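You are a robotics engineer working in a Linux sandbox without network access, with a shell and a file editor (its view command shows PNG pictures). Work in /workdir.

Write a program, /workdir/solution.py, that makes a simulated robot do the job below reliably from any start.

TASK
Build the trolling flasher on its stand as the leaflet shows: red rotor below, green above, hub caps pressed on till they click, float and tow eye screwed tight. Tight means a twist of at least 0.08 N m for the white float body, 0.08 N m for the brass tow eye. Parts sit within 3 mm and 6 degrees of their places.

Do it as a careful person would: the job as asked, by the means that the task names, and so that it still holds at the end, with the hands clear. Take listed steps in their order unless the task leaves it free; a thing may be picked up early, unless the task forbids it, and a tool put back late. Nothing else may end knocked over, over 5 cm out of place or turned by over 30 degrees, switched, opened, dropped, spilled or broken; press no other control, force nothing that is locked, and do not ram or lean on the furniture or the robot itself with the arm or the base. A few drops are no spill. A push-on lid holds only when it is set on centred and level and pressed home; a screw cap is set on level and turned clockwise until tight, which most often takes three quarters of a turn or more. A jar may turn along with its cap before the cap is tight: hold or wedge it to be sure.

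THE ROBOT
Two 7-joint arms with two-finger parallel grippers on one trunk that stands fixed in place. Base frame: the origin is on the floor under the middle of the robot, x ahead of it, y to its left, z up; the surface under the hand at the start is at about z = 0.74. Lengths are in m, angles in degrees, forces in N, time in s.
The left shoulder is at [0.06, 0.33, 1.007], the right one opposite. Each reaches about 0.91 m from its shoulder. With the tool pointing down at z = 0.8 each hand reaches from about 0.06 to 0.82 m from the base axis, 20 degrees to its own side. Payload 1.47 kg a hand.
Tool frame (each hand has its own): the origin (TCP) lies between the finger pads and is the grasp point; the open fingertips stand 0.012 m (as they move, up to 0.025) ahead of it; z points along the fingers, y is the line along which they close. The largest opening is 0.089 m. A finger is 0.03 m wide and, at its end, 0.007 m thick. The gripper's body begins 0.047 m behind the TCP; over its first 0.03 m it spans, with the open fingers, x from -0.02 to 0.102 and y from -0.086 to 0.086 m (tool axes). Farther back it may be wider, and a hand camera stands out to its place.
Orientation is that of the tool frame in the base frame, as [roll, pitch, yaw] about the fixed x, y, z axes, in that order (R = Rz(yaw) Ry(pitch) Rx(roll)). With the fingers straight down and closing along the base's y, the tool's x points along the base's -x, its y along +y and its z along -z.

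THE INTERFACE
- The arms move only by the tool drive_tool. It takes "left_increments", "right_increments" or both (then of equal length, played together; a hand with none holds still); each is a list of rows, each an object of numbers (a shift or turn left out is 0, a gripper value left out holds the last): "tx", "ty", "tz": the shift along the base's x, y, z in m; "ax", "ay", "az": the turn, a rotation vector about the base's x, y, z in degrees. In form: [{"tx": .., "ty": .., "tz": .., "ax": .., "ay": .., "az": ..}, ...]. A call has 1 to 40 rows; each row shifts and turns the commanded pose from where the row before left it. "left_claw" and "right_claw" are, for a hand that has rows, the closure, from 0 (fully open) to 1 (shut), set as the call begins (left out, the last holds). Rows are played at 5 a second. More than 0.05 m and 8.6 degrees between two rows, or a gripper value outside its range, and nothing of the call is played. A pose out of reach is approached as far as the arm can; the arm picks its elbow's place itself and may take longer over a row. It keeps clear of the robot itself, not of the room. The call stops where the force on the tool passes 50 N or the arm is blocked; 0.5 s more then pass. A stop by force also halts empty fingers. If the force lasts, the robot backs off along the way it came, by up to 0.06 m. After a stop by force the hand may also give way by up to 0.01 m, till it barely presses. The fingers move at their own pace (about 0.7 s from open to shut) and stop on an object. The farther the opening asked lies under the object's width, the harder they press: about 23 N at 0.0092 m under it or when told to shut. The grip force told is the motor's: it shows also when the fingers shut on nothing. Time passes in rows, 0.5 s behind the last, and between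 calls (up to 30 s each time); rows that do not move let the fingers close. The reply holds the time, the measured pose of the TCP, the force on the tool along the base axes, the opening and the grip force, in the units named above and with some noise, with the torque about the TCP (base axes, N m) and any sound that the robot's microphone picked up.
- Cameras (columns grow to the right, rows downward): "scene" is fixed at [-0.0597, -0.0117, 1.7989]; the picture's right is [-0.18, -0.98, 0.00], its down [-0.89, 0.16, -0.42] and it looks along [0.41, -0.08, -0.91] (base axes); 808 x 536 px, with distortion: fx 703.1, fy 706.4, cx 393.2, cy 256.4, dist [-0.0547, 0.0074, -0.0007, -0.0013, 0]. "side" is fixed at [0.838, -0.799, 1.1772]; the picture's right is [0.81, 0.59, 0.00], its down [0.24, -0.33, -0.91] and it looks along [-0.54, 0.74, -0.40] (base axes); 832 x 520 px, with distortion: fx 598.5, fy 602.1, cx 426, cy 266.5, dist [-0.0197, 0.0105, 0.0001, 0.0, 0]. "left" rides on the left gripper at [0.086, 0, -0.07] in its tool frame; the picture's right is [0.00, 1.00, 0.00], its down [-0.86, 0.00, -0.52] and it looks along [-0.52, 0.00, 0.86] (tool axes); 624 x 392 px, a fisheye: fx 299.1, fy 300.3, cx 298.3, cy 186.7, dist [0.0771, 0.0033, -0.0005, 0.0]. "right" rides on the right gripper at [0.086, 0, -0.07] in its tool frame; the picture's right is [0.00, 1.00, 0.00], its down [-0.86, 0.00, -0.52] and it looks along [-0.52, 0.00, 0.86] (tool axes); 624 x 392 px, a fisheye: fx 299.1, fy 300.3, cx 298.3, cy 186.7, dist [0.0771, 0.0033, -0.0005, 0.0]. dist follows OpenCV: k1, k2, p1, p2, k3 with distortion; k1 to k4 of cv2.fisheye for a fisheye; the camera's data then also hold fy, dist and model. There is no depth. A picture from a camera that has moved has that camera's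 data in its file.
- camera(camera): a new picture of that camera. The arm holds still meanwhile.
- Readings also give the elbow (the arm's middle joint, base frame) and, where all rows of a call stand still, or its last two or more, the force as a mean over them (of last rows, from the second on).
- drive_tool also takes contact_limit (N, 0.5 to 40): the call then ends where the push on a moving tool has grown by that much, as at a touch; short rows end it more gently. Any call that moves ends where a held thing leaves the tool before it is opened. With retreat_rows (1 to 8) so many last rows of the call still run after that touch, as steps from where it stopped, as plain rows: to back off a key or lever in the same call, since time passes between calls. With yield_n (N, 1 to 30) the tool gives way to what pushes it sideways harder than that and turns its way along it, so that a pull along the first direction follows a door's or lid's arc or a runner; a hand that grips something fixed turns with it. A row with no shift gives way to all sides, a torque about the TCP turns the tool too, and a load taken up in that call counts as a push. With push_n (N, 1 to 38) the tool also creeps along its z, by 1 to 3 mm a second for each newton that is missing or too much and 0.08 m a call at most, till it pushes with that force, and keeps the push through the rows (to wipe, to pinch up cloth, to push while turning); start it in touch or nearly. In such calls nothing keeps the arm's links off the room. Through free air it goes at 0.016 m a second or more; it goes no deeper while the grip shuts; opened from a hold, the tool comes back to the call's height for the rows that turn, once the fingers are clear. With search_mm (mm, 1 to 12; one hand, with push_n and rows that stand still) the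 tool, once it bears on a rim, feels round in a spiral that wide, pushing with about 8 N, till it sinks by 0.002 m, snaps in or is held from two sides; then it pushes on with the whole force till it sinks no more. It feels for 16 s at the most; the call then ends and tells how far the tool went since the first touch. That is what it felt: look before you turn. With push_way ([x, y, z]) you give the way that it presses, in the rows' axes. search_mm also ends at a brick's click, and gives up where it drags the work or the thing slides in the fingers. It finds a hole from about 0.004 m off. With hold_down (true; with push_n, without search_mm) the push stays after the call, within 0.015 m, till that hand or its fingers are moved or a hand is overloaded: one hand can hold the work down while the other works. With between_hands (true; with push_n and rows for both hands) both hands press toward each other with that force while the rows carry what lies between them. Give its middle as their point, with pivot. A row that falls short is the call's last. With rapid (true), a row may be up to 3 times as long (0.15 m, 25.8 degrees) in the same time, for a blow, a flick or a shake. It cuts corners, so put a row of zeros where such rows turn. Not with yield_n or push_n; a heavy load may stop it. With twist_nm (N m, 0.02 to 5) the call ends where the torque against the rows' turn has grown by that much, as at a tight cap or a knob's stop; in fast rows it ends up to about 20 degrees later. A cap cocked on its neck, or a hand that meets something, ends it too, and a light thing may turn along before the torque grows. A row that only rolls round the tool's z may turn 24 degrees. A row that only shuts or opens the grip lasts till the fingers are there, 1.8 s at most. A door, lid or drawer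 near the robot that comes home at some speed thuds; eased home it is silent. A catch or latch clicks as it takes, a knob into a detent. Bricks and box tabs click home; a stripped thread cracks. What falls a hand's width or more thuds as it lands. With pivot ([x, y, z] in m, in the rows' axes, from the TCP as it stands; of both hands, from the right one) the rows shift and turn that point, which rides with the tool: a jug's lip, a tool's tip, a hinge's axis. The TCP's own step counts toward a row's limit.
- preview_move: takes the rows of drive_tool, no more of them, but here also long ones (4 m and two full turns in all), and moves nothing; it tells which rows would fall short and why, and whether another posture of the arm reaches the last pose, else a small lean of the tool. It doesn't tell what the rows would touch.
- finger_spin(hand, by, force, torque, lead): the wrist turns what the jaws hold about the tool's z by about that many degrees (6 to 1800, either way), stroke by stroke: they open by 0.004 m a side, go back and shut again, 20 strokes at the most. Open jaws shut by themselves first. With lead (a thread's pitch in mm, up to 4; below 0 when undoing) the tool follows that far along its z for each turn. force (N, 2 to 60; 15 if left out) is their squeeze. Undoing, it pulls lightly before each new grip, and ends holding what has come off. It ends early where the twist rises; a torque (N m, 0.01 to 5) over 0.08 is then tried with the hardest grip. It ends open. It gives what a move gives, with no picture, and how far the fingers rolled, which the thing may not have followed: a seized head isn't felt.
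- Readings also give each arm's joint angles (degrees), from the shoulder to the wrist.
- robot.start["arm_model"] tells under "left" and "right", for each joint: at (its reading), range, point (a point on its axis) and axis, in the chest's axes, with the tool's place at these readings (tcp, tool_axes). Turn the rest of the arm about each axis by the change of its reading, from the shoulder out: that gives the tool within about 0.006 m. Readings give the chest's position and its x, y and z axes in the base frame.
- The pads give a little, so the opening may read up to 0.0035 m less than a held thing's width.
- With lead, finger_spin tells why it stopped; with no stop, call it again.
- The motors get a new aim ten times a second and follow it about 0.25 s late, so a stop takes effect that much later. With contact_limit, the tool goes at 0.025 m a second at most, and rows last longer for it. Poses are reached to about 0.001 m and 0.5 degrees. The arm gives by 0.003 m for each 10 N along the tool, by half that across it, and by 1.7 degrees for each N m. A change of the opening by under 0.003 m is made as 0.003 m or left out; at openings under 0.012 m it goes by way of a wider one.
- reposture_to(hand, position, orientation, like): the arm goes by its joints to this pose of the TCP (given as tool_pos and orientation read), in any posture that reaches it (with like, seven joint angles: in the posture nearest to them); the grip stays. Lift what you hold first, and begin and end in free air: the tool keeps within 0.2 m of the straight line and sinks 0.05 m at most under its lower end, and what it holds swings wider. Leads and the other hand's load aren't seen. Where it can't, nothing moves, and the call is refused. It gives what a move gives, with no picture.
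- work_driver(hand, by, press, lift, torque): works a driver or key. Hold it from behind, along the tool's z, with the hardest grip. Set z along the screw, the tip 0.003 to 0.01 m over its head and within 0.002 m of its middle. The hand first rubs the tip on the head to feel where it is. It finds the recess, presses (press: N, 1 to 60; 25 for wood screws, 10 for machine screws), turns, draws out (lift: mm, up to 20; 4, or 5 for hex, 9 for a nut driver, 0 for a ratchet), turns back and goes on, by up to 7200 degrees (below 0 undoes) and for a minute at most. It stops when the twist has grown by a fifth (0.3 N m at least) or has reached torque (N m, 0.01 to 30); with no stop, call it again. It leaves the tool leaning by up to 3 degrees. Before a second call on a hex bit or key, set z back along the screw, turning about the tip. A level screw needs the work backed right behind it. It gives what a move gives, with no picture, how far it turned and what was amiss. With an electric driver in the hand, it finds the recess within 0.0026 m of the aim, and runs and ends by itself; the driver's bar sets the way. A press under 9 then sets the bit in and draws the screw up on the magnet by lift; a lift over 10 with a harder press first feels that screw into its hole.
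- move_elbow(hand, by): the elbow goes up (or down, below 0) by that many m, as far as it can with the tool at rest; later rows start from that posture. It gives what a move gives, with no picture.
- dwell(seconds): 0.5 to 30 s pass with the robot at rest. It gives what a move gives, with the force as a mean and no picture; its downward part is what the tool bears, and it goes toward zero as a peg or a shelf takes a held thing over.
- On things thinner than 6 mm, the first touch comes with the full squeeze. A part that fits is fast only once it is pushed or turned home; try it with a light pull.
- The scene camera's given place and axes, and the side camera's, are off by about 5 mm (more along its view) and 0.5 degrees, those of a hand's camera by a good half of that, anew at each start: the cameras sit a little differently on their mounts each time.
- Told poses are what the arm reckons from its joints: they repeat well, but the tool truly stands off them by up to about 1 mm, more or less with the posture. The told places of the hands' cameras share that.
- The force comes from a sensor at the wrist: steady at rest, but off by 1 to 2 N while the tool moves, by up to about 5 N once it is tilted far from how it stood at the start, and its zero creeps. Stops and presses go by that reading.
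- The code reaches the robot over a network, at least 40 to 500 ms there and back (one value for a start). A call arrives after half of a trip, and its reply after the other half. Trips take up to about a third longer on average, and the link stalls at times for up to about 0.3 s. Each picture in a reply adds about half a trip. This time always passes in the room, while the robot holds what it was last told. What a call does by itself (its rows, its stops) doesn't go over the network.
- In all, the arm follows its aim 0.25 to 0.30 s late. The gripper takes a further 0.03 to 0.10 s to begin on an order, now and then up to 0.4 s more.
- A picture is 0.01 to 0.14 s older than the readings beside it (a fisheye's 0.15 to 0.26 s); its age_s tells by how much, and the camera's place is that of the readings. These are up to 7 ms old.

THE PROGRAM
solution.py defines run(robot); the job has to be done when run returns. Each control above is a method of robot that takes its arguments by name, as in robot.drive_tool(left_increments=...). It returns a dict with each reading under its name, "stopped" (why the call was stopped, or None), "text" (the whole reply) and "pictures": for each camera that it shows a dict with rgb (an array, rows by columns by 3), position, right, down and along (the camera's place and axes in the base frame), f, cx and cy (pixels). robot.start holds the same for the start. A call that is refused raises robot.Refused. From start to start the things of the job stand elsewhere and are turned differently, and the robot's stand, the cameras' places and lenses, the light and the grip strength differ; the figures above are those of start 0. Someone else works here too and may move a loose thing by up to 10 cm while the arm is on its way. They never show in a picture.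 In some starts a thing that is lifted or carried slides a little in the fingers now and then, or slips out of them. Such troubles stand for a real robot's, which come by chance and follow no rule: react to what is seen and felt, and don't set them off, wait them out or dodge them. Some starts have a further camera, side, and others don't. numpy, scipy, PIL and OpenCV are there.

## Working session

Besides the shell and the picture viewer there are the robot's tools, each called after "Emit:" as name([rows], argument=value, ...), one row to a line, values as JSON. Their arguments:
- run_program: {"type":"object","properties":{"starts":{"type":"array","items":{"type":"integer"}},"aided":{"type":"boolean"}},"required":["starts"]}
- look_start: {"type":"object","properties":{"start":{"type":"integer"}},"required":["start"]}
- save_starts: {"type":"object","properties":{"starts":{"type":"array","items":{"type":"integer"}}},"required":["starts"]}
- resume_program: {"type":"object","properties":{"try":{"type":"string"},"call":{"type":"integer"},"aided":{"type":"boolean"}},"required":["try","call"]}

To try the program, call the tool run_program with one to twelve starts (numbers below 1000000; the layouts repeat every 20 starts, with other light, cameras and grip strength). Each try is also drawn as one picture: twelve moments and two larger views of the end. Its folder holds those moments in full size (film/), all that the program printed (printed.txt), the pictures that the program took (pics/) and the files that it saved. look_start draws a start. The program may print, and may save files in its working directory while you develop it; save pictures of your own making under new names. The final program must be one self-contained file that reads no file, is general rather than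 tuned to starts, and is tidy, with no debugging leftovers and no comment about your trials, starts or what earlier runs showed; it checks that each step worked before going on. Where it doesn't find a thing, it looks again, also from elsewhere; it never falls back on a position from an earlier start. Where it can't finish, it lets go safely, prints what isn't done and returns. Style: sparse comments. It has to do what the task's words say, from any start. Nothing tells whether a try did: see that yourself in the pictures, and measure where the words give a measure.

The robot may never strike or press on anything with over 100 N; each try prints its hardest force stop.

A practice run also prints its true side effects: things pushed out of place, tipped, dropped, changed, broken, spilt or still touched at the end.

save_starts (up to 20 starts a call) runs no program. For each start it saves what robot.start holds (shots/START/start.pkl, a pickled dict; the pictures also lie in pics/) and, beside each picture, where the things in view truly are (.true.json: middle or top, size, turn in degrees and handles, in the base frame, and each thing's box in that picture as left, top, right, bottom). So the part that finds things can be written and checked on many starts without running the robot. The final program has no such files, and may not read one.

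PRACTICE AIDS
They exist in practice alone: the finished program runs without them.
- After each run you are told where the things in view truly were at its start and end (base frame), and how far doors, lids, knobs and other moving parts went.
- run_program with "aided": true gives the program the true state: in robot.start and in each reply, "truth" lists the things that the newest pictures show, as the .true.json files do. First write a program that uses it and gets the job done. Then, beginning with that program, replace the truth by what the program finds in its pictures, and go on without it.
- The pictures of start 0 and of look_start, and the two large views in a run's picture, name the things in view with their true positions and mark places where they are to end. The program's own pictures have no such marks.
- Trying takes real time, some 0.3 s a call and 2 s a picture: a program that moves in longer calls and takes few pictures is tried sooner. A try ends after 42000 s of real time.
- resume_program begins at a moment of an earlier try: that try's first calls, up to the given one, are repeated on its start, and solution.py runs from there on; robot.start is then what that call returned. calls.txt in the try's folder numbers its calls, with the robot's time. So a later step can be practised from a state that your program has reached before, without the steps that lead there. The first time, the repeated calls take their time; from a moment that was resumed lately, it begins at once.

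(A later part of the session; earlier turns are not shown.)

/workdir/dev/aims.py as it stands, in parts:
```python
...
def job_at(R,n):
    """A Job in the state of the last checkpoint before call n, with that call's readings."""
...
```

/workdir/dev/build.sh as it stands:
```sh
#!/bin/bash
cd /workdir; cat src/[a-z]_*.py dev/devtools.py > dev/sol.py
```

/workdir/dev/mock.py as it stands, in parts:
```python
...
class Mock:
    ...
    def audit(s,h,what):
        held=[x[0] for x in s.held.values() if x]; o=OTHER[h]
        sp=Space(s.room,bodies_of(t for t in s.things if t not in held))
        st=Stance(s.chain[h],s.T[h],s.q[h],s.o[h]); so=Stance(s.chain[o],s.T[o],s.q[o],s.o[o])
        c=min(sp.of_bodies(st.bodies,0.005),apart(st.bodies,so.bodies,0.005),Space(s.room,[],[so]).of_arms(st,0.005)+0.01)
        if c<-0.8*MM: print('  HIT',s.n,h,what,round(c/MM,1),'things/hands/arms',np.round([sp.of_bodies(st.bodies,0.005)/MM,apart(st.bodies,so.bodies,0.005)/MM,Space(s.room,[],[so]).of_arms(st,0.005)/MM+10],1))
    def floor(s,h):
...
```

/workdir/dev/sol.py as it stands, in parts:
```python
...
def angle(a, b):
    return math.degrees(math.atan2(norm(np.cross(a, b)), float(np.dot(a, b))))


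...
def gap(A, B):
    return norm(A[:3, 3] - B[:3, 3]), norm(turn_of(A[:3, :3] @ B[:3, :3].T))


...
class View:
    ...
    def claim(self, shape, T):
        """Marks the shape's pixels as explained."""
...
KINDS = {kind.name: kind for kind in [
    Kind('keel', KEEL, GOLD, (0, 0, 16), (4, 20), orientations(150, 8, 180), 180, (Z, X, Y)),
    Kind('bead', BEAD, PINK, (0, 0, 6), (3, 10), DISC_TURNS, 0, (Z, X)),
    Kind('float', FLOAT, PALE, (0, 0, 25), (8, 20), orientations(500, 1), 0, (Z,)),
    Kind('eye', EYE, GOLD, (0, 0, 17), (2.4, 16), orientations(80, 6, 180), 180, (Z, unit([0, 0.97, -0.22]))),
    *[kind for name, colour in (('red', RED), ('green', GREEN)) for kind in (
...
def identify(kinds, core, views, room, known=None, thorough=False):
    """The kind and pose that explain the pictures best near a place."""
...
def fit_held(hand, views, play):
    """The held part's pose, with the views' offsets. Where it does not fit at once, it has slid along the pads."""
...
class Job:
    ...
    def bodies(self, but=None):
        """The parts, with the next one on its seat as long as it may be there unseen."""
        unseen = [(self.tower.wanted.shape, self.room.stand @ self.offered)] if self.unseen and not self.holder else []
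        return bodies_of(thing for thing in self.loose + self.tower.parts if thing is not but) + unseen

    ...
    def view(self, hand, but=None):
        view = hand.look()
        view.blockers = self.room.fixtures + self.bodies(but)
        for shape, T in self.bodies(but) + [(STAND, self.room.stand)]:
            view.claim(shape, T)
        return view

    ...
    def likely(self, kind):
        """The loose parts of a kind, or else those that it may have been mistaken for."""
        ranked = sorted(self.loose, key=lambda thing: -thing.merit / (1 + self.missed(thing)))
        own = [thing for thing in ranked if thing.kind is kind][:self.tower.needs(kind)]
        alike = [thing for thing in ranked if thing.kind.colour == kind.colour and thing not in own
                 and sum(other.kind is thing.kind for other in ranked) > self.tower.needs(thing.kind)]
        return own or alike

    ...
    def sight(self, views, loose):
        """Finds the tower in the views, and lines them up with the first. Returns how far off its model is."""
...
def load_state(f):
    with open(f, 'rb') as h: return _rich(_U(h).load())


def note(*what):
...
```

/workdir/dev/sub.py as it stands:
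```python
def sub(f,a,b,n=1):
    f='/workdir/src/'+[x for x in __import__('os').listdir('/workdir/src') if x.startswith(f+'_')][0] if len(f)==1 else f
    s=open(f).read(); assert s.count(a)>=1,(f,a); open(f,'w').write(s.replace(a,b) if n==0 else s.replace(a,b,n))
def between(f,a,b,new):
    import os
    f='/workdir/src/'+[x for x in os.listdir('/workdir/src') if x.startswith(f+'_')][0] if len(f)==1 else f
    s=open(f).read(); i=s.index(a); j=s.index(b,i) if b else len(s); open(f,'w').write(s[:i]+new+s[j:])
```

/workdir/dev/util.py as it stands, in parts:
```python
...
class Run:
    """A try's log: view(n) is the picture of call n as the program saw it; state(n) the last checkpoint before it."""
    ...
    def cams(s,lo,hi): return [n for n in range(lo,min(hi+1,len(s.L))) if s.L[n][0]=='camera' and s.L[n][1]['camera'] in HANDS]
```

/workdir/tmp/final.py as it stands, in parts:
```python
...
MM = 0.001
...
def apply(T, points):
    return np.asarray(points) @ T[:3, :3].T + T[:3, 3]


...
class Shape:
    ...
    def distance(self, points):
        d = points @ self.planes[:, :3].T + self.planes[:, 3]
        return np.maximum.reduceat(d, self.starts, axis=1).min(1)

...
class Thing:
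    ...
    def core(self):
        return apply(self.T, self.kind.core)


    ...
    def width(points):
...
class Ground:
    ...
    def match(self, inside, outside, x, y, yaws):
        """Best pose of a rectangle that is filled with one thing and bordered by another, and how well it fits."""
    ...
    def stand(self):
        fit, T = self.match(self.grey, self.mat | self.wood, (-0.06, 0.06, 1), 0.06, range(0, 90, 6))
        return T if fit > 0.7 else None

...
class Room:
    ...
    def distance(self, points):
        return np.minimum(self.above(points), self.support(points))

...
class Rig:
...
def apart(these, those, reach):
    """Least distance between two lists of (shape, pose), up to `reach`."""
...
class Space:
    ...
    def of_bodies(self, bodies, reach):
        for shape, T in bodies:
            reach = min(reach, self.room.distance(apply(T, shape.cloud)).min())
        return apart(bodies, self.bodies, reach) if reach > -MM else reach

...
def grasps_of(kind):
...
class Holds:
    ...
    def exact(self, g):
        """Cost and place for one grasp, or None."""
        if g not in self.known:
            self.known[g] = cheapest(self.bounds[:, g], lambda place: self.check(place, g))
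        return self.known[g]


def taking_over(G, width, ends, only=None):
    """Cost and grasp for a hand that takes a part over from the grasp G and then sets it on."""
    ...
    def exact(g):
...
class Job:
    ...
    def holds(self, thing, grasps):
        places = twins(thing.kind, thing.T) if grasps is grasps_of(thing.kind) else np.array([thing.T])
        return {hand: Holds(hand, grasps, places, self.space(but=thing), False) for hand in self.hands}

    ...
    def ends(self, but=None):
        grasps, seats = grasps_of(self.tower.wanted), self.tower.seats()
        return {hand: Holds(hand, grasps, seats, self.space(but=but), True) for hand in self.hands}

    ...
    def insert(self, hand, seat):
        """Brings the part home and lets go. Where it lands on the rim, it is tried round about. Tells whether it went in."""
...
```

```bash
cd /workdir; cat src/b_shape.py src/d_view.py src/e_fit.py
```

```text
# ------------------------------------------------------------------ shapes

def box(x, y, z):
    return np.array(list(itertools.product(x, y, z)), float)


def lathe(*profile, sides=32):
    a = np.linspace(0, 2 * np.pi, sides, endpoint=False)
    return np.vstack([np.c_[r * np.cos(a), r * np.sin(a), np.full(sides, z)] for r, z in profile])


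def oblong(x, y, z):
    return np.array([[x[0], y[0], z], [x[1], y[0], z], [x[1], y[1], z], [x[0], y[1], z]], float)


class Shape:
    """Convex solids (vertices in mm, colour), with the rims of holes drawn on them."""

    def __init__(self, solids, rims=(), spacing=1.5):
        self.solids, self.planes, self.rims, edges, skin = [], [], rims, [], []
        rng = np.random.default_rng(0)
        for vertices, colour in solids:
            V = vertices * MM
            hull = ConvexHull(V)
            eq = hull.equations
            self.solids.append((V[hull.vertices], colour))
            self.planes.append(eq[np.unique(np.round(eq, 5) + 0.0, axis=0, return_index=True)[1]])
            for i, corners in enumerate(hull.simplices):
                for k, j in enumerate(hull.neighbors[i]):
                    bend = eq[i, :3] @ eq[j, :3]
                    if j > i and bend < 0.9999:
                        a, b = V[np.delete(corners, k)]
                        edges.append((a, b, eq[i, :3], eq[j, :3], bend < 0.6, colour))
            tri = V[hull.simplices]
            area = np.linalg.norm(np.cross(tri[:, 1] - tri[:, 0], tri[:, 2] - tri[:, 0]), axis=1) / 2
            count = int(area.sum() / (2 * spacing * MM) ** 2) + 20
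            face = np.searchsorted(np.cumsum(area), (np.arange(count) + 0.5) * area.sum() / count)
            points = np.einsum('ij,ijk->ik', rng.dirichlet([1, 1, 1], count), tri[face])
            skin.append(np.c_[points, eq[face, :3], np.full((count, 2), (colour, area.sum() / count))])
        for loop, normal in rims:
            for a, b in zip(loop * MM, np.roll(loop, 1, 0) * MM):
                edges.append((a, b, normal, normal, True, HOLE))
        rows = []
        for a, b, n1, n2, sharp, colour in edges:
            count = max(1, round(norm(b - a) / (spacing * MM)))
            weight = min(1.0, norm(b - a) / (spacing * MM))
            for s in (np.arange(count) + 0.5) / count:
                rows.append(np.r_[a + s * (b - a), unit(b - a), n1, n2, sharp, colour, weight])
        self.starts = np.cumsum([0] + [len(p) for p in self.planes[:-1]])
        self.planes = np.vstack(self.planes)
        rows, skin = np.array(rows), np.vstack(skin)
        rows = rows[self.distance(rows[:, :3]) > -0.1 * MM]
        skin = skin[self.distance(skin[:, :3] + skin[:, 3:6] * 0.1 * MM) > 0]
        self.edge, self.along, self.n1, self.n2 = rows[:, :3], rows[:, 3:6], rows[:, 6:9], rows[:, 9:12]
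        self.sharp, self.edge_colour, self.weight = rows[:, 12] > 0, rows[:, 13].astype(int), rows[:, 14]
        self.skin, self.spacing = skin, spacing
        self.colours = np.array([colour for _, colour in solids])
        self.vertices = np.vstack([v for v, _ in self.solids])
        self.middle = (self.vertices.min(0) + self.vertices.max(0)) / 2
        self.half = self.vertices.max(0) - self.middle
        self.radius = np.linalg.norm(self.vertices - self.middle, axis=1).max()
        cloud = np.vstack([self.vertices, self.edge[self.sharp], skin[:, :3]])
        self.cloud = cloud[np.sort(np.unique(np.round(cloud / (2 * spacing * MM)), axis=0, return_index=True)[1])]

    def distance(self, points):
        d = points @ self.planes[:, :3].T + self.planes[:, 3]
        return np.maximum.reduceat(d, self.starts, axis=1).min(1)

    def nearest(self, points, reach):
        """Least distance of the points from the shape, up to `reach`."""
        points = points[(np.abs(points - self.middle) < self.half + max(reach, 0)).all(1)]
        return min(reach, self.distance(points).min()) if len(points) else reach

    def depths(self, eye, rays):
        """How far each ray from the eye runs before it meets each solid."""
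        slope = rays @ self.planes[:, :3].T
        t = -(self.planes[:, :3] @ eye + self.planes[:, 3] + 0.02 * MM) / np.where(slope == 0, 1e-12, slope)
        enter = np.maximum.reduceat(np.where(slope < 0, t, 0), self.starts, axis=1)
        leave = np.minimum.reduceat(np.where(slope < 0, 9, t), self.starts, axis=1)
        return np.where(enter < leave, enter, np.inf)

    def hides(self, eye, points, beyond=-0.25 * MM):
        """Whether the ray from the eye meets the shape before (or up to `beyond` behind) each point."""
        return self.depths(eye, unit(points - eye)).min(1) < np.linalg.norm(points - eye, axis=1) + beyond


def joined(bodies):
    """One shape out of several (shape, pose) pairs."""
    return Shape([(apply(T, v) / MM, colour) for shape, T in bodies for v, colour in shape.solids],
                 [(apply(T, loop * MM) / MM, T[:3, :3] @ side) for shape, T in bodies for loop, side in shape.rims])



# ------------------------------------------------------------------ vision

LUMA_CHROMA = np.array([[0.3, 0.5, 0.2], [1.0, -1.0, 0.0], [0.35, 0.35, -0.7]], np.float32)


# Colours as lines in the plane of log(red / green) and log(blue / green), with the mat's colour as the reference.
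MAT_TINT = np.array([-0.14, -0.16, 4.58], np.float32)
TINTS = {MAT: [(-0.16, -0.16), (-0.1, -0.16)],
         GREY: [(0.02, -0.02), (0.12, -0.15)],
         WOOD: [(0.18, -0.3), (0.28, -0.43)],
         GREEN: [(-0.27, -0.3), (-1.2, -0.75), (-0.6, -1.2), (-0.2, -0.45)],
         RED: [(0.6, -0.12), (1.6, -0.25), (1.4, -0.7), (0.75, -0.25)],
         PINK: [(0.38, 0.02), (0.8, 0.22), (1.5, 0.55)],
         GOLD: [(0.15, -0.7), (0.2, -1.7), (0.48, -1.5), (0.33, -0.7)],
         ORANGE: [(0.5, -0.5), (0.8, -0.9)]}


def tint_table():
    grid = np.stack(np.meshgrid(*[(np.arange(256) - 128) / 64] * 2, indexing='ij'), -1)
    far = np.full((256, 256, HOLE + 1), 99.0)
    for colour, line in TINTS.items():
        for a, b in itertools.pairwise(np.array(line)):
            s = np.clip((grid - a) @ (b - a) / norm(b - a) ** 2, 0, 1)
            far[..., colour] = np.minimum(far[..., colour], np.linalg.norm(grid - a - s[..., None] * (b - a), axis=2))
    share = np.exp((far.min(2, keepdims=True) - far) / 0.025)
    return (share / share.sum(2, keepdims=True)).astype(np.float32)


TINT_TABLE = tint_table()


def tints(rgb):
    log = np.log(cv2.GaussianBlur(rgb.astype(np.float32), (0, 0), 0.6) + 8)
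    return np.dstack([log[..., 0] - log[..., 1], log[..., 2] - log[..., 1], log[..., 1]])


def colour_cast(images):
    t = np.vstack([tints(rgb)[::4, ::4].reshape(-1, 3) for rgb in images])
    mat = (t[:, 0] < -0.04) & (t[:, 0] > -0.35) & (np.abs(t[:, 1] + 0.16) < 0.15) & (t[:, 2] > 3.8)
    return np.median(t[mat], 0) - MAT_TINT if mat.sum() > 200 else np.zeros(3, np.float32)


def sample(image, uv):
    flat = uv.reshape(-1, 1, 2).astype(np.float32)
    flat = np.pad(flat, ((0, -len(flat) % 64), (0, 0), (0, 0))).reshape(-1, 64, 2)
    out = cv2.remap(image, flat, None, cv2.INTER_LINEAR, borderMode=cv2.BORDER_REPLICATE)
    return out.reshape(-1, *image.shape[2:])[:uv.size // 2].reshape(*uv.shape[:-1], *image.shape[2:])


class View:
    """A picture with the camera's pose. `hands` and `blockers` are (shape, pose) pairs known to stand in it."""

    def __init__(self, picture, cast=0.0):
        axes = np.array([picture['right'], picture['down'], picture['along']], float).T
        self.T = pose(Rotation.from_matrix(axes).as_matrix(), picture['position'])
        self.focal = np.array([picture['f'], picture['fy']], float)
        self.centre = np.array([picture['cx'], picture['cy']], float)
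        self.dist = np.array(picture['dist'], float)
        self.fisheye = picture['model'] == 'fisheye'
        self.rgb = np.asarray(picture['rgb'])
        self.size = np.array(self.rgb.shape[1::-1])
        self.signal = cv2.GaussianBlur(self.rgb.astype(np.float32), (0, 0), 0.5) @ LUMA_CHROMA.T
        self.cast, self.hands, self.blockers, self.trim = cast, [], [], np.zeros(3)
        self.claimed = np.zeros(self.rgb.shape[:2], np.uint16)

    def codes(self):
        t = tints(self.rgb) - self.cast
        t = t * [64, 64, 255 / 0.4] + [128.5, 128.5, -3.6 * 255 / 0.4]
        glare = np.minimum(self.rgb[..., 0] - 222.0, self.rgb[..., 1] - 185.0) * 12
        return np.clip(np.dstack([t, glare]), 0, 255).astype(np.uint8)

    def share(self, colours, at=...):
        """How far pixels belong to the colours. Glare counts as brass."""
        a, b, light, glare = np.moveaxis(self.codes[at], -1, 0)
        pale = np.equal(colours, PALE)
        share = TINT_TABLE[a, b, np.where(pale, GREY, colours)] * np.where(pale, light / np.float32(255), 1)
        return np.maximum(share, np.equal(colours, GOLD) * glare / np.float32(255))

    def free(self, colours, at=...):
        return self.claimed[at] >> colours & 1 == 0

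    @property
    def eye(self):
        return self.T[:3, 3]

    def stretch(self, t):
        k, s = self.dist, t * t
        if self.fisheye:
            return 1 + s * (k[0] + s * (k[1] + s * (k[2] + s * k[3])))
        return 1 + s * (k[0] + s * k[1])

    def project(self, points):
        q = (points - self.eye) @ self.T[:3, :3]
        r = np.hypot(q[..., 0], q[..., 1]) + 1e-12
        t = np.arctan2(r, q[..., 2])
        t = np.minimum(t, 1.6) if self.fisheye else np.tan(np.minimum(t, 1.0))
        return q[..., :2] * (t * self.stretch(t) / r)[..., None] * self.focal + self.centre

    def rays(self, uv):
        xy = (np.asarray(uv, float) - self.centre) / self.focal
        r = np.hypot(xy[..., 0], xy[..., 1]) + 1e-12
        t = r
        for _ in range(10):
            t = r / self.stretch(t)
        t = t if self.fisheye else np.arctan(t)
        return np.concatenate([xy * (np.sin(t) / r)[..., None], np.cos(t)[..., None]], -1) @ self.T[:3, :3].T

    def on_level(self, uv, z):
        ray = self.rays(uv)
        return self.eye + ray * ((z - self.eye[2]) / np.minimum(ray[..., 2], -1e-3))[..., None]

    def shows(self, points, margin=3, sunk=0.8 * MM):
        uv = self.project(points)
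        ok = ((uv > margin) & (uv < self.size - 1 - margin)).all(-1)
        for shape, T in self.hands + self.blockers:
            eye, local = apply(inv(T), self.eye), apply(inv(T), points)
            near = ok & (np.linalg.norm(np.cross(unit(local - eye), shape.middle - eye), axis=1) < shape.radius)
            if near.any():
                ok[near] = ~shape.hides(eye, local[near], -sunk)
        return ok

    def cover(self, shape, T, samples=1500):
        """Pixels that the shape covers, its colour there, and the area (square mm) that each stands for."""
        uv = self.project(apply(T, shape.vertices))
        size = norm(apply(T, shape.middle) - self.eye) / self.focal[0]
        step = max(1, round(shape.radius / size / math.sqrt(samples)))
        low, high = np.maximum(uv.min(0) - 2, 0) // step * step, np.minimum(uv.max(0) + 3, self.size)
        uv = np.mgrid[int(low[0]):max(int(high[0]), int(low[0])):step, int(low[1]):max(int(high[1]), int(low[1])):step]
        uv = uv.reshape(2, -1).T
        rays = self.rays(uv)
        depths = shape.depths(apply(inv(T), self.eye), rays @ T[:3, :3])
        i = np.flatnonzero(np.isfinite(depths.min(1)))
        i = i[self.shows(self.eye + rays[i] * depths[i].min(1)[:, None])]
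        return uv[i], shape.colours[depths[i].argmin(1)], (step * size / MM) ** 2

    def agreement(self, uv, colours):
        u, v = np.clip(uv[..., 0], 0, self.size[0] - 1), np.clip(uv[..., 1], 0, self.size[1] - 1)
        counts = self.free(colours, (v, u)) & (u == uv[..., 0]) & (v == uv[..., 1])
        return counts * (2 * self.share(colours, (v, u)) - 1)

    def claim(self, shape, T):
        """Marks the shape's pixels as explained."""
        for vertices, colour in shape.solids:
            points = apply(T, vertices)
            if ((points - self.eye) @ self.T[:3, 2]).min() > 0.01:
                mask = np.zeros(self.rgb.shape[:2], np.uint8)
                hull = cv2.convexHull(self.project(points).round().astype(np.int32))
                cv2.polylines(cv2.fillConvexPoly(mask, hull, 1), [hull], True, 1, 4)
                for c in {PINK: (PINK, RED), GREY: (GREY, PALE), PALE: (PALE, GOLD), ORANGE: (ORANGE, GOLD)}.get(colour, (colour,)):
                    self.claimed[mask > 0] |= 1 << c


class Outline:
    """The edges of a shape that a view shows, and where the picture has them."""

    def __init__(self, view, shape, T):
        eye = apply(inv(T), view.eye)
        ray = unit(shape.edge - eye)
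        f1, f2 = (ray * shape.n1).sum(1), (ray * shape.n2).sum(1)
        limb = f1 * f2 < 0
        i = np.flatnonzero(limb | (shape.sharp & (np.maximum(f1, f2) < -0.12)))
        i = i[np.abs((ray[i] * shape.along[i]).sum(1)) < 0.95]
        i = i[~shape.hides(eye, shape.edge[i])]
        self.possible = shape.weight[i].sum()
        i = i[view.shows(apply(T, shape.edge[i]))]
        side = unit(np.cross(shape.along[i], ray[i]))
        side *= np.where((side * (shape.n1[i] + shape.n2[i])).sum(1) < 0, -1, 1)[:, None]
        self.view, self.index = view, i
        self.points, self.side = shape.edge[i], side
        self.colour, self.weight = shape.edge_colour[i], shape.weight[i]
        self.outer = limb[i] & ~shape.hides(eye, self.points + side * 0.7 * MM, 1.0)
        self.uv = view.project(apply(T, self.points))
        self.tangent = unit(view.project(apply(T, self.points + shape.along[i] * 0.1 * MM)) - self.uv)
        self.across = self.tangent[:, ::-1] * [1, -1]
        step = ((view.project(apply(T, self.points + side * 0.1 * MM)) - self.uv) * self.across).sum(1)
        self.across *= np.sign(step)[:, None]
        self.scale = np.abs(step) / (0.1 * MM)

    def measure(self, reach):
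        """Sets each point's offset (pixels) to the likeliest edge within reach, and that edge's strength."""
        s = np.arange(-reach - 1.5, reach + 1.6, 0.5)
        line = self.uv[:, None] + self.across[:, None] * s[:, None]
        colours = sum(sample(self.view.signal, line + k * self.tangent[:, None]) for k in (-1, 0, 1)) / 3
        slope = np.linalg.norm(colours[:, 3:] - colours[:, :-3], axis=2) / (0.4 + colours[:, 2:-1, 0] / 200)
        s = (s[3:] + s[:-3])[1:-1] / 2
        before, here, after = slope[:, :-2], slope[:, 1:-1], slope[:, 2:]
        merit = np.where((here >= before) & (here > after), np.sqrt(here), 0) * np.exp(-(s / reach) ** 2)
        k = merit.argmax(1)
        n = np.arange(len(k))
        a, b, c = before[n, k], here[n, k], after[n, k]
        self.offset = s[k] + np.clip(0.25 * (a - c) / np.minimum(a - 2 * b + c, -1e-6), -0.3, 0.3)
        self.strength = np.where(merit[n, k] > 0, np.clip((b - 3) / 15, 0, 1), 0)

    def search(self, reach):
        """Sets the offsets by the one shift of the whole outline that lays it best on edges."""
        s = np.arange(-1.5 * reach - 2, 1.5 * reach + 2.1, 0.5)
        colours = sample(self.view.signal, self.uv[:, None] + self.across[:, None] * s[:, None])
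        slope = np.linalg.norm(colours[:, 3:] - colours[:, :-3], axis=2) / (0.4 + colours[:, 2:-1, 0] / 200)
        shifts = np.mgrid[-reach:reach + 1, -reach:reach + 1].reshape(2, -1).T
        offsets = shifts @ self.across.T
        found = np.clip((slope - 3) / 15, 0, 1)[np.arange(len(slope)), ((offsets - s[0] - 0.5) * 2).astype(int)]
        merit = found @ (self.weight * np.where(self.outer | (self.colour == HOLE), 1, 0.5))
        best = (merit * (1 - 0.1 * (shifts ** 2).sum(1) / reach ** 2)).argmax()
        self.offset, self.strength = offsets[best], found[best]



def refine(shape, T, views, reaches=(6, 4, 3, 2, 2), slack=(20, 20, 20, 40, 40, 40), axes=None, play=0.0,
           pivot=None, inner=0.6):
    """Moves the pose until the shape's edges lie on those of the pictures.

    `slack` is how far (mm, degrees) it may be off, along and about `axes`;
    `play` is how far (mm) the cameras may disagree with each other.
    """
    start, count = T, len(views)
    pivot = shape.middle if pivot is None else pivot
    A = np.kron(np.eye(2), np.eye(3) if axes is None else axes)
    prior = A @ np.diag(1 / (np.array(slack) * np.repeat([MM, np.pi / 180], 3)) ** 2) @ A.T
    offsets = np.zeros((count, 3))
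    for reach in reaches:
        middle = apply(T, pivot)
        rows, misses, weights = [], [], []
        for k, view in enumerate(views):
            line = Outline(view, shape, shifted(T, offsets[k]))
            if len(line.uv) < 4:
                continue
            (line.search if reach > 6 else line.measure)(reach)
            side = line.side @ T[:3, :3].T
            J = np.zeros((len(side), 6 + 3 * count))
            J[:, :3] = J[:, 6 + 3 * k:9 + 3 * k] = side
            J[:, 3:6] = np.cross(apply(T, line.points) - middle, side)
            rows.append(J * line.scale[:, None])
            misses.append(line.offset)
            weights.append(line.weight * line.strength * np.where(line.outer, 1.0, inner))
        if not rows:
            break
        J, miss, weight = np.vstack(rows), np.concatenate(misses), np.concatenate(weights)
        P = np.eye(6 + 3 * count) / (max(play, 1e-3) * MM) ** 2
        P[:6, :6] = prior
        away = np.r_[middle - apply(start, pivot), np.radians(turn_of(T @ inv(start))), offsets.ravel()]
        x = np.zeros(len(P))
        for width in (0.6, 0.3, 0.2):
            w = weight / (1 + ((miss - J @ x) / (width * reach)) ** 2) ** 2 / 0.8 ** 2
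            x = np.linalg.solve((J.T * w) @ J + P, (J.T * w) @ miss - P @ away)
        T = shifted(turned(T, turn(np.degrees(x[3:6])), middle), x[:3])
        offsets += x[6:].reshape(-1, 3)
    return T, offsets


MOUNT = pose(Rotation.from_euler('xyz', [-31.14, 0, 90], degrees=True).as_matrix(), [0.0863, 0, -0.0705])
KNUCKLES = Shape([(box((-20, 20), (-90, 90), (-47, -21)), GREY)], spacing=20)


def calibrate(views, opening):
    """Where a hand's camera truly sits in the tool frame, from the open fingers in its pictures."""
    view = copy.copy(views[0])
    view.signal = sum(v.signal for v in views) / len(views)
    view.T, view.hands, view.blockers = MOUNT, [], [(KNUCKLES, np.eye(4))]
    fingers = finger_shape(opening)
    line = Outline(view, fingers, np.eye(4))
    points, across = line.points[line.outer][::2], line.across[line.outer][::2]
    best = np.zeros(3)
    for step, probe in ((2 * MM, 4), (0.5 * MM, 1.5)):
        shifts = best + step * box(*[range(-4, 5)] * 3)
        uv = view.project(points + shifts[:, None])
        contrast = sample(view.signal, uv + probe * across)[..., 0] - sample(view.signal, uv - probe * across)[..., 0]
        best = shifts[contrast.clip(-5, 15).mean(1).argmax()]
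    T = refine(fingers, pose(None, best), [view], (3, 2, 2, 1.5), (3, 3, 3, 0.25, 0.25, 0.25), pivot=view.eye, inner=0)[0]
    return inv(T) @ MOUNT
```

```bash
cd /workdir; grep -n '\.index\|\.possible' src/*.py dev/*.py | cut -c1-140; cat > tmp/ed.py <<'EOF'
import sys; sys.path.insert(0,'/workdir/dev')
from sub import sub,between
sub('d',"        self.possible = shape.weight[i].sum()\n","")
sub('d',"""        self.view, self.index = view, i
        self.points, self.side = shape.edge[i], side
""","""        self.view, self.points, self.side = view, shape.edge[i], side
""")
sub('g',"""        fit, leaflet = self.match(self.grey & (self.xy[..., 0] > middle), self.mat, (0, 0.06, 0.02), 0.21,
                                  range(-24, 25, 2))
""","""        leaflet = self.match(self.grey & (self.xy[..., 0] > middle), self.mat, (0, 0.06, 0.02), 0.21, range(-24, 25, 2))[1]
""")
sub('l',"""        self.rig = Rig(robot)
""","""        self.rig = Rig(robot)
        self.troubles = Setback, robot.Refused, ArithmeticError, LookupError, ValueError
""")
sub('l',"except (Setback, self.rig.robot.Refused)","except self.troubles",0)
sub('l',"""                note('SETBACK', type(setback).__name__, setback)
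""","""                note('SETBACK', type(setback).__name__, setback)
                if not isinstance(setback, Setback): note(_tb.format_exc())
""")
EOF
python tmp/ed.py; dev/build.sh; python dev/strip.py; awk 'length>130' tmp/final.py; cat tmp/all_0.txt tmp/all_1.txt | cut -c1-160
```

```text
src/d_view.py:166:        self.possible = shape.weight[i].sum()
src/d_view.py:170:        self.view, self.index = view, i
src/k_tower.py:68:        return self.parts[self.parts.index(base):] if base else []
dev/sol.py:458:        self.possible = shape.weight[i].sum()
dev/sol.py:462:        self.view, self.index = view, i
dev/sol.py:1891:        return self.parts[self.parts.index(base):] if base else []
dev/strip.py:8:        out.append(l[:l.index('note')]+"print(f'Setback: {setback}')"); continue
dev/sub.py:7:    s=open(f).read(); i=s.index(a); j=s.index(b,i) if b else len(s); open(f,'w').write(s[:i]+new+s[j:])
unused local fetch g
undefined []
2606 lines; longest 132 over 130: 2
                for c in {PINK: (PINK, RED), GREY: (GREY, PALE), PALE: (PALE, GOLD), ORANGE: (ORANGE, GOLD)}.get(colour, (colour,)):
         ('bead', 140.7), ('green hub', 152.7), *[('green vane', 164.7)] * 4, ('green cap', 177.2), ('bead', 187.6), ('eye', 201.2)]
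start 0   HIT 418 right rows -2.8 things/hands/arms [-2.8  5.  15. ]
The flasher is built.
  sim 957 calls 615 pics 137 twists [np.float64(0.12), np.float64(0.13)] cpu 97
start 1 The flasher is built.
  sim 999 calls 649 pics 140 twists [np.float64(0.12), np.float64(0.13)] cpu 90
[571 t844 c80] SETBACK Setback the eye had to be moved into the open
```

```bash
cd /workdir; export OMP_NUM_THREADS=1; grep -E 'examined .* vane|SETBACK' runs/017_start118/notes.txt | cut -c1-150 | head -14; cat > tmp/v1.py <<'EOF'
import sys,re; sys.path[:0]=['/workdir/dev']
from aims import *
import sol
R=Run('017_start118'); prev=''
for l in open('runs/017_start118/notes.txt'):
    m=re.match(r'\[(\d+) .*?\] (\S+) (\S+) (\S+)',l)
    if not m: continue
    n=int(m[1])
    if m[2]=='examined' and m[4]=='vane' and m[3]=='green':
        job=job_at(R,n); kind=KINDS[m[3]+' '+m[4]]; V=[R.view(k) for k in R.cams(n-8,n)[-2:]]
        th=min(job.likely(kind),key=lambda t:sum(angle(v.T[:3,2],t.core-v.eye) for v in V))
        for v in V:
            v.blockers=job.room.fixtures+job.bodies(th)
            for shape,T in job.bodies(th): v.claim(shape,T)
        f=identify({kind},th.core,V,job.room,th)
        print(n,'examine',f.lie,round(angle(f.T[:3,2],Z)),round(f.merit))
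    if m[2]=='grip':
        job=job_at(R,n); h=job.holder
        if h and h.held.name=='green vane':
            V=[R.view(k) for k in R.cams(n-1,n)]
            if prev=='sight': job.sight(V,[(h.held.shape,h.T@h.grip)])
            T,off=fit_held(h,V,0.25 if prev=='sight' else 0.8); print(n,'held',prev,round(gap(T,h.T@h.grip)[1]))
    if m[2] not in('slid?','spun?'): prev=m[2]
EOF
python tmp/v1.py
```

```text
[106 t173 c36] examined red vane seated 926.15 moved [-1.7 0.15 1.12] tilt 1.21 0.35 0.96 0.51
[130 t210 c38] examined red vane seated 932.92 moved [-0.84 -0.18 0.73] tilt 0.91 0.5 0.95 0.58
[154 t248 c40] examined red vane free 969.27 moved [-0.61 0.05 1.51] tilt 73.0 73.67 0.97 0.54
[190 t305 c44] examined red vane free 1098.33 moved [-1.17 0.69 -1.12] tilt 9.96 9.5 0.95 0.55
[388 t686 c65] examined green vane free 946.53 moved [-0.38 -0.48 0.97] tilt 98.14 97.6 0.99 0.63
[426 t743 c69] examined green vane seated 914.0 moved [-0.25 -0.06 -0.27] tilt 1.36 0.97 0.95 0.38
[452 t782 c72] examined green vane seated 971.53 moved [-1. -0.66 -0.16] tilt 1.48 0.76 0.95 0.24
[478 t824 c75] examined green vane free 931.2 moved [-1.07 -1.31 3.66] tilt 2.04 179.22 0.93 0.52
[595 t1025 c97] SETBACK Setback the green cap did not sit right
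[632 t1090 c103] SETBACK Setback the green cap did not sit right
[669 t1146 c108] SETBACK Setback the green cap did not sit right
[675 t1156 c111] SETBACK Lost the stand is not as it was
[708 t1202 c118] SETBACK Lost the stand is not as it was
[742 t1254 c126] SETBACK Lost the stand is not as it was
388 examine free 98 947
403 held hand 2
415 held sight 0
426 examine seated 1 914
440 held sight 1
452 examine seated 1 972
465 held sight 1
478 examine free 1 1083
493 held by 0
506 held sight 179
```

```bash
cd /workdir; sleep 570; cat tmp/all_0.txt tmp/all_1.txt | cut -c1-160
```

```text
start 0   HIT 418 right rows -2.8 things/hands/arms [-2.8  5.  15. ]
The flasher is built.
  sim 957 calls 615 pics 137 twists [np.float64(0.12), np.float64(0.13)] cpu 97
start 2   HIT 455 right rows -2.3 things/hands/arms [-2.3  5.  15. ]
The flasher is built.
  sim 932 calls 604 pics 135 twists [np.float64(0.1), np.float64(0.13)] cpu 89
start 4 The flasher is built.
  sim 969 calls 621 pics 139 twists [0.42, 0.35] cpu 92
start 6 The flasher is built.
  sim 974 calls 636 pics 139 twists [0.41, 0.35] cpu 98
start 8 The flasher is built.
  sim 1062 calls 672 pics 144 twists [0.42, 0.35] cpu 100
[506 t774 c75] SETBACK Setback the green vane had to be moved into the open
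start 10 The flasher is built.
  sim 846 calls 558 pics 129 twists [0.42, 0.34] cpu 88
start 12 The flasher is built.
  sim 1003 calls 647 pics 144 twists [0.42, 0.34] cpu 104
[495 t737 c81] SETBACK Setback the green vane had to be moved into the open
start 1 The flasher is built.
  sim 999 calls 649 pics 140 twists [np.float64(0.12), np.float64(0.13)] cpu 90
[571 t844 c80] SETBACK Setback the eye had to be moved into the open
start 3 The flasher is built.
  sim 986 calls 644 pics 142 twists [np.float64(0.14), np.float64(0.15)] cpu 100
[407 t610 c65] SETBACK Blocked the right hand has no free way
[415 t621 c67] SETBACK Blocked the right hand has no free way
[561 t824 c93] SETBACK Setback the eye had to be moved into the open
start 5 Not done: eye (the eye had to be moved into the open)
  sim 1115 calls 739 pics 164 twists [0.42] cpu 173
[494 t741 c80] SETBACK Setback the green vane had to be moved into the open
[610 t913 c104] SETBACK Setback the eye had to be moved into the open
[625 t934 c112] SETBACK Setback the eye had to be moved into the open
[640 t956 c121] SETBACK Setback the eye had to be moved into the open
[655 t978 c129] SETBACK Setback the eye had to be moved into the open
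[671 t1003 c138] SETBACK Setback the eye had to be moved into the open
[687 t1028 c147] SETBACK Setback the eye had to be moved into the open
[703 t1054 c156] SETBACK Setback the eye had to be moved into the open
[720 t1081 c165] SETBACK Setback the eye had to be moved into the open
[737 t1109 c174] SETBACK Setback the eye had to be moved into the open
start 7   HIT 175 left rows -1.7 things/hands/arms [-1.7  5.  15. ]
  HIT 183 left rows -771.6 things/hands/arms [   5.     5.  -771.6]
  HIT 183 left rows -763.7 things/hands/arms [   5.     5.  -763.7]
The flasher is built.
  sim 1011 calls 650 pics 145 twists [0.42, 0.35] cpu 100
[184 t262 c30] SETBACK Setback the red vane had to be moved into the open
[191 t275 c32] SETBACK Lost the red vane is not where it was
[210 t307 c37] SETBACK Setback the red vane had to be moved into the open
start 9 The flasher is built.
  sim 923 calls 604 pics 135 twists [0.42, 0.34] cpu 94
start 11 The flasher is built.
  sim 949 calls 612 pics 136 twists [0.42, 0.35] cpu 104
[535 t790 c92] SETBACK Setback the eye had to be moved into the open
```

```bash
cd /workdir; awk '{n=substr($1,2)+0; if(n>=590&&n<=645) print}' tmp/mock5/notes.txt | cut -c1-200; echo; awk '{n=substr($1,2)+0; if(n>=165&&n<=200) print}' tmp/mock7/notes.txt | cut -c1-200; echo;  awk '{n=substr($1,2)+0; if(n>=396&&n<=425) print}' tmp/mock3/notes.txt | cut -c1-200
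```

```text
[590 t884 c97] on tower bead [0.04 0.2 0.01] [-0.67 0.31 1.89] 0.98 0.91
[590 t884 c97] ======== step 17 eye []
[596 t891 c100] examined eye free 829.56 moved [-0.08 0.06 -0.13] tilt 98.72 98.43 1.0 0.91
[596 t891 c103] no plan
[596 t891 c103] plan 3.15 right width 29.7 q 2.46 lean 14.35 move model
[596 t891 c103] making way for right
[600 t897 c103] last look [-0. -0.02 -0.07] 0.16 1.0 0.89
[603 t902 c103] at grasp [-0.25 0.56 0.06] [ 0.26 -0.39 -0.12] gape 4.5
[604 t903 c103] shut 29.83 of 29.7 [-0.14 0.35 -0.08] 0
[608 t911 c104] put down [ 0.44 -0.29 0.76] up [-0.26 -0.97 -0. ] drop 1.0 [-0.09 -0.14 -1. ]
[610 t913 c104] SETBACK Setback the eye had to be moved into the open
[610 t913 c104] ======== step 17 eye []
[614 t918 c106] examined eye free 834.9 moved [ 0.13 0.24 -0.45] tilt 90.0 89.91 1.0 0.86
[614 t918 c111] no plan
[614 t918 c111] plan 1.92 right width 29.7 q 1.92 lean 0.09 move model
[616 t921 c111] last look [ 0.14 -0.15 0.19] 0.17 1.0 0.93
[619 t925 c112] at grasp [-0.2 -0.06 -0.18] [ 0.07 -0.27 0.07] gape 4.5
[620 t927 c112] shut 29.88 of 29.7 [ 0.07 -0.06 -0.1 ] 0
[623 t932 c112] put down [ 0.43 -0.29 0.76] up [-0.26 -0.97 -0. ] drop 1.0 [ 0.42 0.08 -0.88]
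[625 t934 c112] SETBACK Setback the eye had to be moved into the open
[625 t934 c112] ======== step 17 eye []
[629 t939 c114] examined eye free 838.93 moved [ 0.15 -0.14 -0.43] tilt 90.0 90.41 1.0 0.92
[629 t939 c120] no plan
[629 t939 c120] plan 1.92 right width 29.7 q 1.92 lean 0.42 move model
[631 t942 c121] last look [-0.14 0.11 -0.22] 0.19 1.0 0.91
[634 t947 c121] at grasp [ 0.43 -0.55 0.35] [-0.06 0.19 -0.05] gape 4.5
[635 t948 c121] shut 29.83 of 29.7 [-0.14 0.11 -0.33] 0
[638 t954 c121] put down [ 0.44 -0.28 0.76] up [-0.26 -0.97 -0. ] drop 1.0 [ 0.45 0.04 -1.26]
[640 t956 c121] SETBACK Setback the eye had to be moved into the open
[640 t956 c121] ======== step 17 eye []
[644 t961 c123] examined eye free 835.65 moved [-0.24 -0.11 0.12] tilt 90.0 90.03 1.0 0.9
[644 t961 c129] no plan
[644 t961 c129] plan 1.92 right width 29.7 q 1.92 lean 0.36 move model

[169 t235 c29] examined red vane free 986.7 moved [-0.06 0. 0.1 ] tilt 55.3 55.2 0.99 0.82
[169 t235 c29] no plan
[169 t235 c29] plan 13.8 left width 15.14 q 12.94 lean 0.0 move rough
[169 t235 c29] making way for left
[172 t240 c29] last look [ 0.06 -0.02 0.03] 0.08 0.99 0.83
[175 t245 c29] at grasp [ 0.14 -0.29 0.17] [-0.04 0.1 0.04] gape 3.5
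[176 t246 c29] shut 8.02 of 15.14 [-0.08 -0.21 0.2 ] 0
[178 t248 c30] reposture refused 0.25 [ 42.15 -6.36 -0. 149.54 0.07 36.89 102.09] [ -57.4 12.28 -0.25 158.11 -75.29 -52.32 -115. ]
[179 t251 c30] replan left 54.51
[182 t259 c30] put down [0.44 0.46 0.75] up [0. 0. 1.] drop 1.0 [ 0.33 -0.35 -0.49]
[184 t262 c30] SETBACK Setback the red vane had to be moved into the open
[184 t262 c30] ======== step 6 red vane []
[186 t264 c30] making way for left
[186 t264 c30] by way of the park left
[191 t275 c32] examined red vane free 0 moved [0.24 1.57 5.77] tilt 0.0 11.38 0.0 0.05
[191 t275 c32] SETBACK Lost the red vane is not where it was
[191 t275 c32] ======== step 6 red vane []
[197 t282 c35] examined red vane free 1138.56 moved [-0.08 0.03 -0.09] tilt 55.42 55.32 1.0 0.83
[197 t282 c36] no plan
[197 t282 c36] plan 2.78 left width 23.0 q 2.16 lean 0.0 move rough
[200 t287 c36] last look [0.06 0.09 0.38] 0.11 0.99 0.87

[402 t603 c63] examined green vane free 1278.84 moved [0.03 0.02 0.01] tilt 73.48 73.18 0.99 0.84
[402 t603 c64] plan 6.48 right width 1 q 1.05 lean 47.74 pass model
[404 t605 c64] making way for right
[405 t607 c64] by way of the park right
[407 t610 c65] roundabout right None
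[407 t610 c65] SETBACK Blocked the right hand has no free way
[407 t610 c65] ======== step 13 green vane []
[412 t617 c66] examined green vane free 1421.4 moved [0.03 0.02 0.06] tilt 73.18 73.11 0.99 0.87
[412 t617 c67] plan 6.54 right width 1 q 1.05 lean 47.77 pass model
[414 t619 c67] making way for right
[414 t619 c67] by way of the park right
[415 t621 c67] roundabout right None
[415 t621 c67] SETBACK Blocked the right hand has no free way
[415 t621 c67] ======== step 13 green vane []
[419 t627 c69] examined green vane free 1091.21 moved [-0.04 -0.12 -0.16] tilt 73.11 73.15 0.99 0.81
[419 t627 c70] plan 6.6 right width 8 q 2.73 lean 3.35 pass model
[421 t629 c70] last look [ 0.22 -0.01 -0.18] 0.13 0.99 0.82
[424 t634 c70] at grasp [-0.36 0.03 0.07] [0.27 0.14 0.17] gape 4.5
[425 t635 c70] shut 8.1 of 8 [-0.35 0.12 0.08] 0
```

```bash
cd /workdir; export OMP_NUM_THREADS=1; cat dev/aims.py | cut -c1-220; ls tmp/mock5 | tail -12 | tr '\n' ' '; cat > tmp/w5.py <<'EOF'
import sys; sys.path[:0]=['/workdir/dev']
from mock import *
m=Mock(5,1); job=Job(m)
def load(n):
    st=load_state(f'/workdir/tmp/mock5/state_{n:04d}.pkl'); job.room=job.tower.room=st['room']; job.loose,job.tower.parts=st['loose'],st['parts']; job.__dict__.update(st['extra'])
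    for h in job.hands: h.__dict__.update(st['hands'][h.name])
for n in (590,625):
    load(n); th=job.likely(KINDS['eye'])[0]; ends=job.ends(); starts=job.holds(th,grasps_of(th.kind)); G=grasps_of(th.kind)
    print(n,th.core.round(3),job.room.stand[:3,3].round(3),th.T[:3,:3].round(2).tolist())
    for h in job.hands:
        ok=[g for g in np.flatnonzero(np.isfinite(ends[h].bound)) if ends[h].exact(g)]
        st=[g for g in np.flatnonzero(np.isfinite(starts[h].bound)) if starts[h].exact(g)]
        print(h.name,'ends',len(ok),'of',np.isfinite(ends[h].bound).sum(),'starts',len(st),'of',np.isfinite(starts[h].bound).sum(),collections.Counter(G.width[st].tolist()))
        ps=[(g,taking_over(G.T[g],G.width[g],ends[h.other])) for g in st]; print('  passable',[(int(g),float(G.width[g]),round(float(p[0]),1),round(float(G.cost[g]+starts[h].bound[g]),1)) for g,p in ps if p][:12])
EOF
python tmp/w5.py
```

```text
import sys,re; sys.path[:0]=['/workdir/dev','/workdir']
from util import *
import sol
OLD=[16,48,60,72,72,72,72,84,94,138,150,162,162,162,162,174,184,196]
NAMES={'keel':'keel','bead':'bead','red hub':'red rotor','green hub':'green rotor','red vane':'red leaf','green vane':'green leaf','red cap':'red hub cap','green cap':'green hub cap'}
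MID={'keel':(0,0,43.5),'bead':(0,0,6),'hub':(0,0,12),'cap':(0,0,5.2),'vane':(37.25,0,1.8)}
class Fake:
    Refused=Exception
def job_at(R,n):
    """A Job in the state of the last checkpoint before call n, with that call's readings."""
    rb=Fake(); rb.start=R.L[0][2]; job=Job(rb); st=R.state(n)
    job.room=job.tower.room=st['room']; job.loose,job.tower.parts=st['loose'],st['parts']; job.__dict__.update(st.get('extra',{}))
    if isinstance(job.offered,bool): job.offered=None
    if R.dir.split('/')[-1]<'013':
        for k,p in enumerate(job.tower.parts): p.T=shifted(p.T,Z*(STEPS[k][1]-OLD[k])*MM)
    for h in job.hands: h.__dict__.update(st['hands'][h.name]); h.read(R.reading(n))
    for h in job.hands: h.sent=h.told
    return job
def mockjob(w,n):
    rb=Fake(); rb.start=pickle.load(open(f'/workdir/shots/{w}/start.pkl','rb')); job=Job(rb); st=load_state(f'/workdir/tmp/mock{w}/state_{n:04d}.pkl')
    job.room=job.tower.room=st['room']; job.loose,job.tower.parts=st['loose'],st['parts']; job.__dict__.update(st['extra'])
    for h in job.hands: h.__dict__.update(st['hands'][h.name])
    return job
def feed(R,job,ns):
    """Makes the hands' next looks return the pictures of these calls."""
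    q={}
    for n in ns: q[R.L[n][1]['camera']]=n
    def camera(camera): return {'pictures':{camera:withrgb(R.L[q[camera]][2]['pictures'][camera])}}
    job.rig.robot.camera=camera
    for h in job.hands: h.read(R.reading(ns[0])); h.sent=h.told
def episodes(name):
    """Lists of the calls at which the aims of one set_on ended."""
    out=[]; prev=''
    for l in open(f'/workdir/runs/{name}/notes.txt'):
        m=re.match(r'\[(\d+) .*?\] (\S+)',l)
        if not m: continue
        if m[2].startswith('====='): out.append([])
        if m[2]=='grip' and prev=='sight': out[-1].append(int(m[1]))
        if m[2] not in('slid?','spun?'): prev=m[2]
    return [e for e in out if e]
def truth_at(R,n): return next(x[2]['truth'] for x in R.L[n::-1] if isinstance(x[2],dict) and 'truth' in x[2])
def error(R,n,job,hand,D):
    tr=truth_at(R,n); k=hand.held
    def near(name,P):
        c=[np.array(t['centre']) for t in tr if NAMES.get(name,'?') in t['name']]
        c=min(c,key=lambda c:norm(c-P)) if c else None
        return c if c is not None and norm(c-P)<0.012 else None
    if k.sort not in MID: return None
    P=apply(hand.T@hand.grip,np.array(MID[k.sort])*MM); t=near(k.name,P)
    if t is None: return None
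    refs=[job.tower.last('hub')] if k.sort=='vane' else [p for p in job.tower.head() if p.kind.sort in('keel','bead','hub','cap')] or job.tower.parts[-1:]
    es=[]
    for p in refs:
        if p.kind.sort in MID:
            Q=apply(D@p.T,np.array(MID[p.kind.sort])*MM); u=near(p.kind.name,Q)
            if u is not None: es.append(Q-u)
    if not es:
        u=[np.array(x['centre']) for x in tr if 'stand' in x['name']][0]; z=job.tower.top(); Q=apply(D,np.r_[job.room.stand[:2,3],z]); es=[Q-np.r_[u[:2],z]]
    return (P-t)/MM,np.mean(es,0)/MM
if __name__=='__main__':
    res=[]
    for name in sys.argv[2:]:
        R=Run(name)
        for ep in episodes(name):
            job=job_at(R,ep[0]); hand=next(h for h in job.hands if h.held); D=None
            for i,n in enumerate(ep[:1]):
                feed(R,job,[n-1,n]); g=hand.grip
                try: D,views=job.aim(hand)
                except Setback as e: print(name,n,hand.held.name,e); break
                res.append(dict(run=name,n=n,i=i,kind=hand.held.name,step=len(job.tower.parts),err=error(R,n,job,hand,D),D=D,grip=hand.grip,before=g,tool=hand.T,trim=views[1].trim,
                    dz=(apply(D,np.r_[job.room.stand[:2,3],job.tower.top()])[2]-job.tower.top())/MM))
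    pickle.dump(res,open(f'/workdir/tmp/aims_{sys.argv[1]}.pkl','wb'))
state_0550.pkl state_0566.pkl state_0578.pkl state_0590.pkl state_0610.pkl state_0625.pkl state_0640.pkl state_0655.pkl state_0671.pkl state_0687.pkl state_0703.pkl state_0720.pkl 590 [ 0.414 -0.135  0.758] [ 0.517 -0.001  0.74 ] [[-0.58, 0.15, 0.8], [0.82, 0.04, 0.58], [0.05, 0.99, -0.15]]
left ends 4 of 4 starts 100 of 230 Counter({26.0: 56, 29.7: 44})
  passable []
right ends 4 of 4 starts 86 of 186 Counter({29.7: 60, 26.0: 26})
  passable []
625 [ 0.433 -0.269  0.759] [ 0.517 -0.001  0.74 ] [[0.93, -0.25, 0.26], [-0.25, 0.07, 0.97], [-0.26, -0.97, 0.0]]
left ends 4 of 4 starts 332 of 416 Counter({29.7: 332})
  passable []
right ends 4 of 4 starts 328 of 508 Counter({29.7: 328})
  passable []
```

```bash
cd /workdir; export OMP_NUM_THREADS=1; cat > tmp/ed.py <<'EOF'
import sys; sys.path.insert(0,'/workdir/dev')
from sub import sub,between
f='/workdir/dev/mock.py'
sub(f,"        if c<-0.8*MM: print(","""        if c<-0.8*MM and sp.of_bodies(st.bodies,0.005)<0: print('   ',[(t.kind.name,k,round(apart([b],[(t.shape,t.T)],0.005)/MM,1)) for t in s.things for k,b in enumerate(st.bodies) if t not in held and apart([b],[(t.shape,t.T)],0.005)<0],'room',[round(s.room.distance(apply(T,b.cloud)).min()/MM,1) for b,T in st.bodies],'o',s.o[h],s.T[h][:3,3].round(4))
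        if c<-0.8*MM: print(""")
EOF
python tmp/ed.py; sleep 200; cat tmp/all_0.txt tmp/all_1.txt | grep -A6 -E 'start 1[3-9]' | cut -c1-160; REFUSE=0.15 SEED=1 timeout 300 python dev/mock.py 0 | cut -c1-200
```

```text
start 14 The flasher is built.
  sim 1067 calls 694 pics 154 twists [0.42, 0.34] cpu 102
[156 t213 c26] SETBACK Setback the red vane had to be moved into the open
[207 t283 c33] SETBACK Setback the red vane had to be moved into the open
[522 t768 c79] SETBACK Setback the green vane had to be moved into the open
start 16 The flasher is built.
  sim 940 calls 601 pics 133 twists [0.42, 0.35] cpu 83
start 18 The flasher is built.
  sim 976 calls 637 pics 138 twists [0.42, 0.34] cpu 99
[561 t822 c88] SETBACK Setback the eye had to be moved into the open
start 1 The flasher is built.
  sim 999 calls 649 pics 140 twists [np.float64(0.12), np.float64(0.13)] cpu 90
[571 t844 c80] SETBACK Setback the eye had to be moved into the open
start 3 The flasher is built.
--
start 13 The flasher is built.
  sim 974 calls 647 pics 143 twists [0.42, 0.35] cpu 94
[164 t214 c26] SETBACK Setback the red vane had to be moved into the open
[573 t830 c89] SETBACK Setback the eye had to be moved into the open
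start 15   HIT 475 right rows -0.8 things/hands/arms [-0.8  5.  15. ]
The flasher is built.
  sim 957 calls 616 pics 133 twists [0.42, 0.34] cpu 92
start 17 The flasher is built.
  sim 976 calls 637 pics 141 twists [0.42, 0.35] cpu 93
[166 t226 c27] SETBACK Setback the red vane had to be moved into the open
[562 t823 c87] SETBACK Setback the eye had to be moved into the open
start 0 The flasher is built.
  sim 963 calls 622 pics 137 twists [0.42, 0.35] cpu 100
```

```bash
cd /workdir; pgrep -af 'mock.py|bg2' | head; grep -A4 -E 'start 19' tmp/all_1.txt | cut -c1-160; grep -n 'range(0, 180, 30)' src/*.py | cut -c1-150; grep -n 'def check' -A14 src/j_plan.py | cut -c1-150
```

```text
start 19 The flasher is built.
  sim 1084 calls 718 pics 154 twists [0.42, 0.35] cpu 120
[495 t721 c85] SETBACK Setback the green vane had to be moved into the open
[515 t749 c91] SETBACK Setback the green vane had to be moved into the open
[564 t821 c98] SETBACK Setback the green vane had to be moved into the open
src/j_plan.py:33:                *[(turn(Z * a) @ X, 14, face(z=(0, 7.5)), 1.5, 0.5) for a in range(0, 180, 30)]]
src/l_job.py:616:            for spin in range(0, 180, 30) if kind.sort == 'eye' else [0]:
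173:    def check(self, place, g):
174-        T, q = self.places[place] @ self.grasps.T[g], self.q[place, self.grasps.family[g]]
175-        opening = self.grasps.width[g] + 2 * self.gape
176-        near = self.space.of_bodies(gripper(T, self.grasps.width[g])[:1], 0.004)
177-        way = Z if self.setting else -T[:3, 2]
178-        for shift in (0 * Z, 0.012 * way, 0.028 * way, STANDOFF * way, LIFT * Z):
179-            if near > 0.7 * MM:
180-                stance = Stance(self.hand.chain, shifted(T, shift), q, opening)
181-                near = min(near, self.space.of_bodies(stance.bodies[1:], 0.008) - 0.003,
182-                           self.space.of_arms(stance, 0.004), self.space.of_bodies(stance.bodies[:1], 0.004))
183-        if near > 0.7 * MM and self.hand.chain.goes_on(q, shifted(T, 1.1 * STANDOFF * way)):
184-            return max(self.bounds[place, g], self.loose[place, g] + crowding(near)), self.places[place]
185-
186-    def exact(self, g):
187-        """Cost and place for one grasp, or None."""
```

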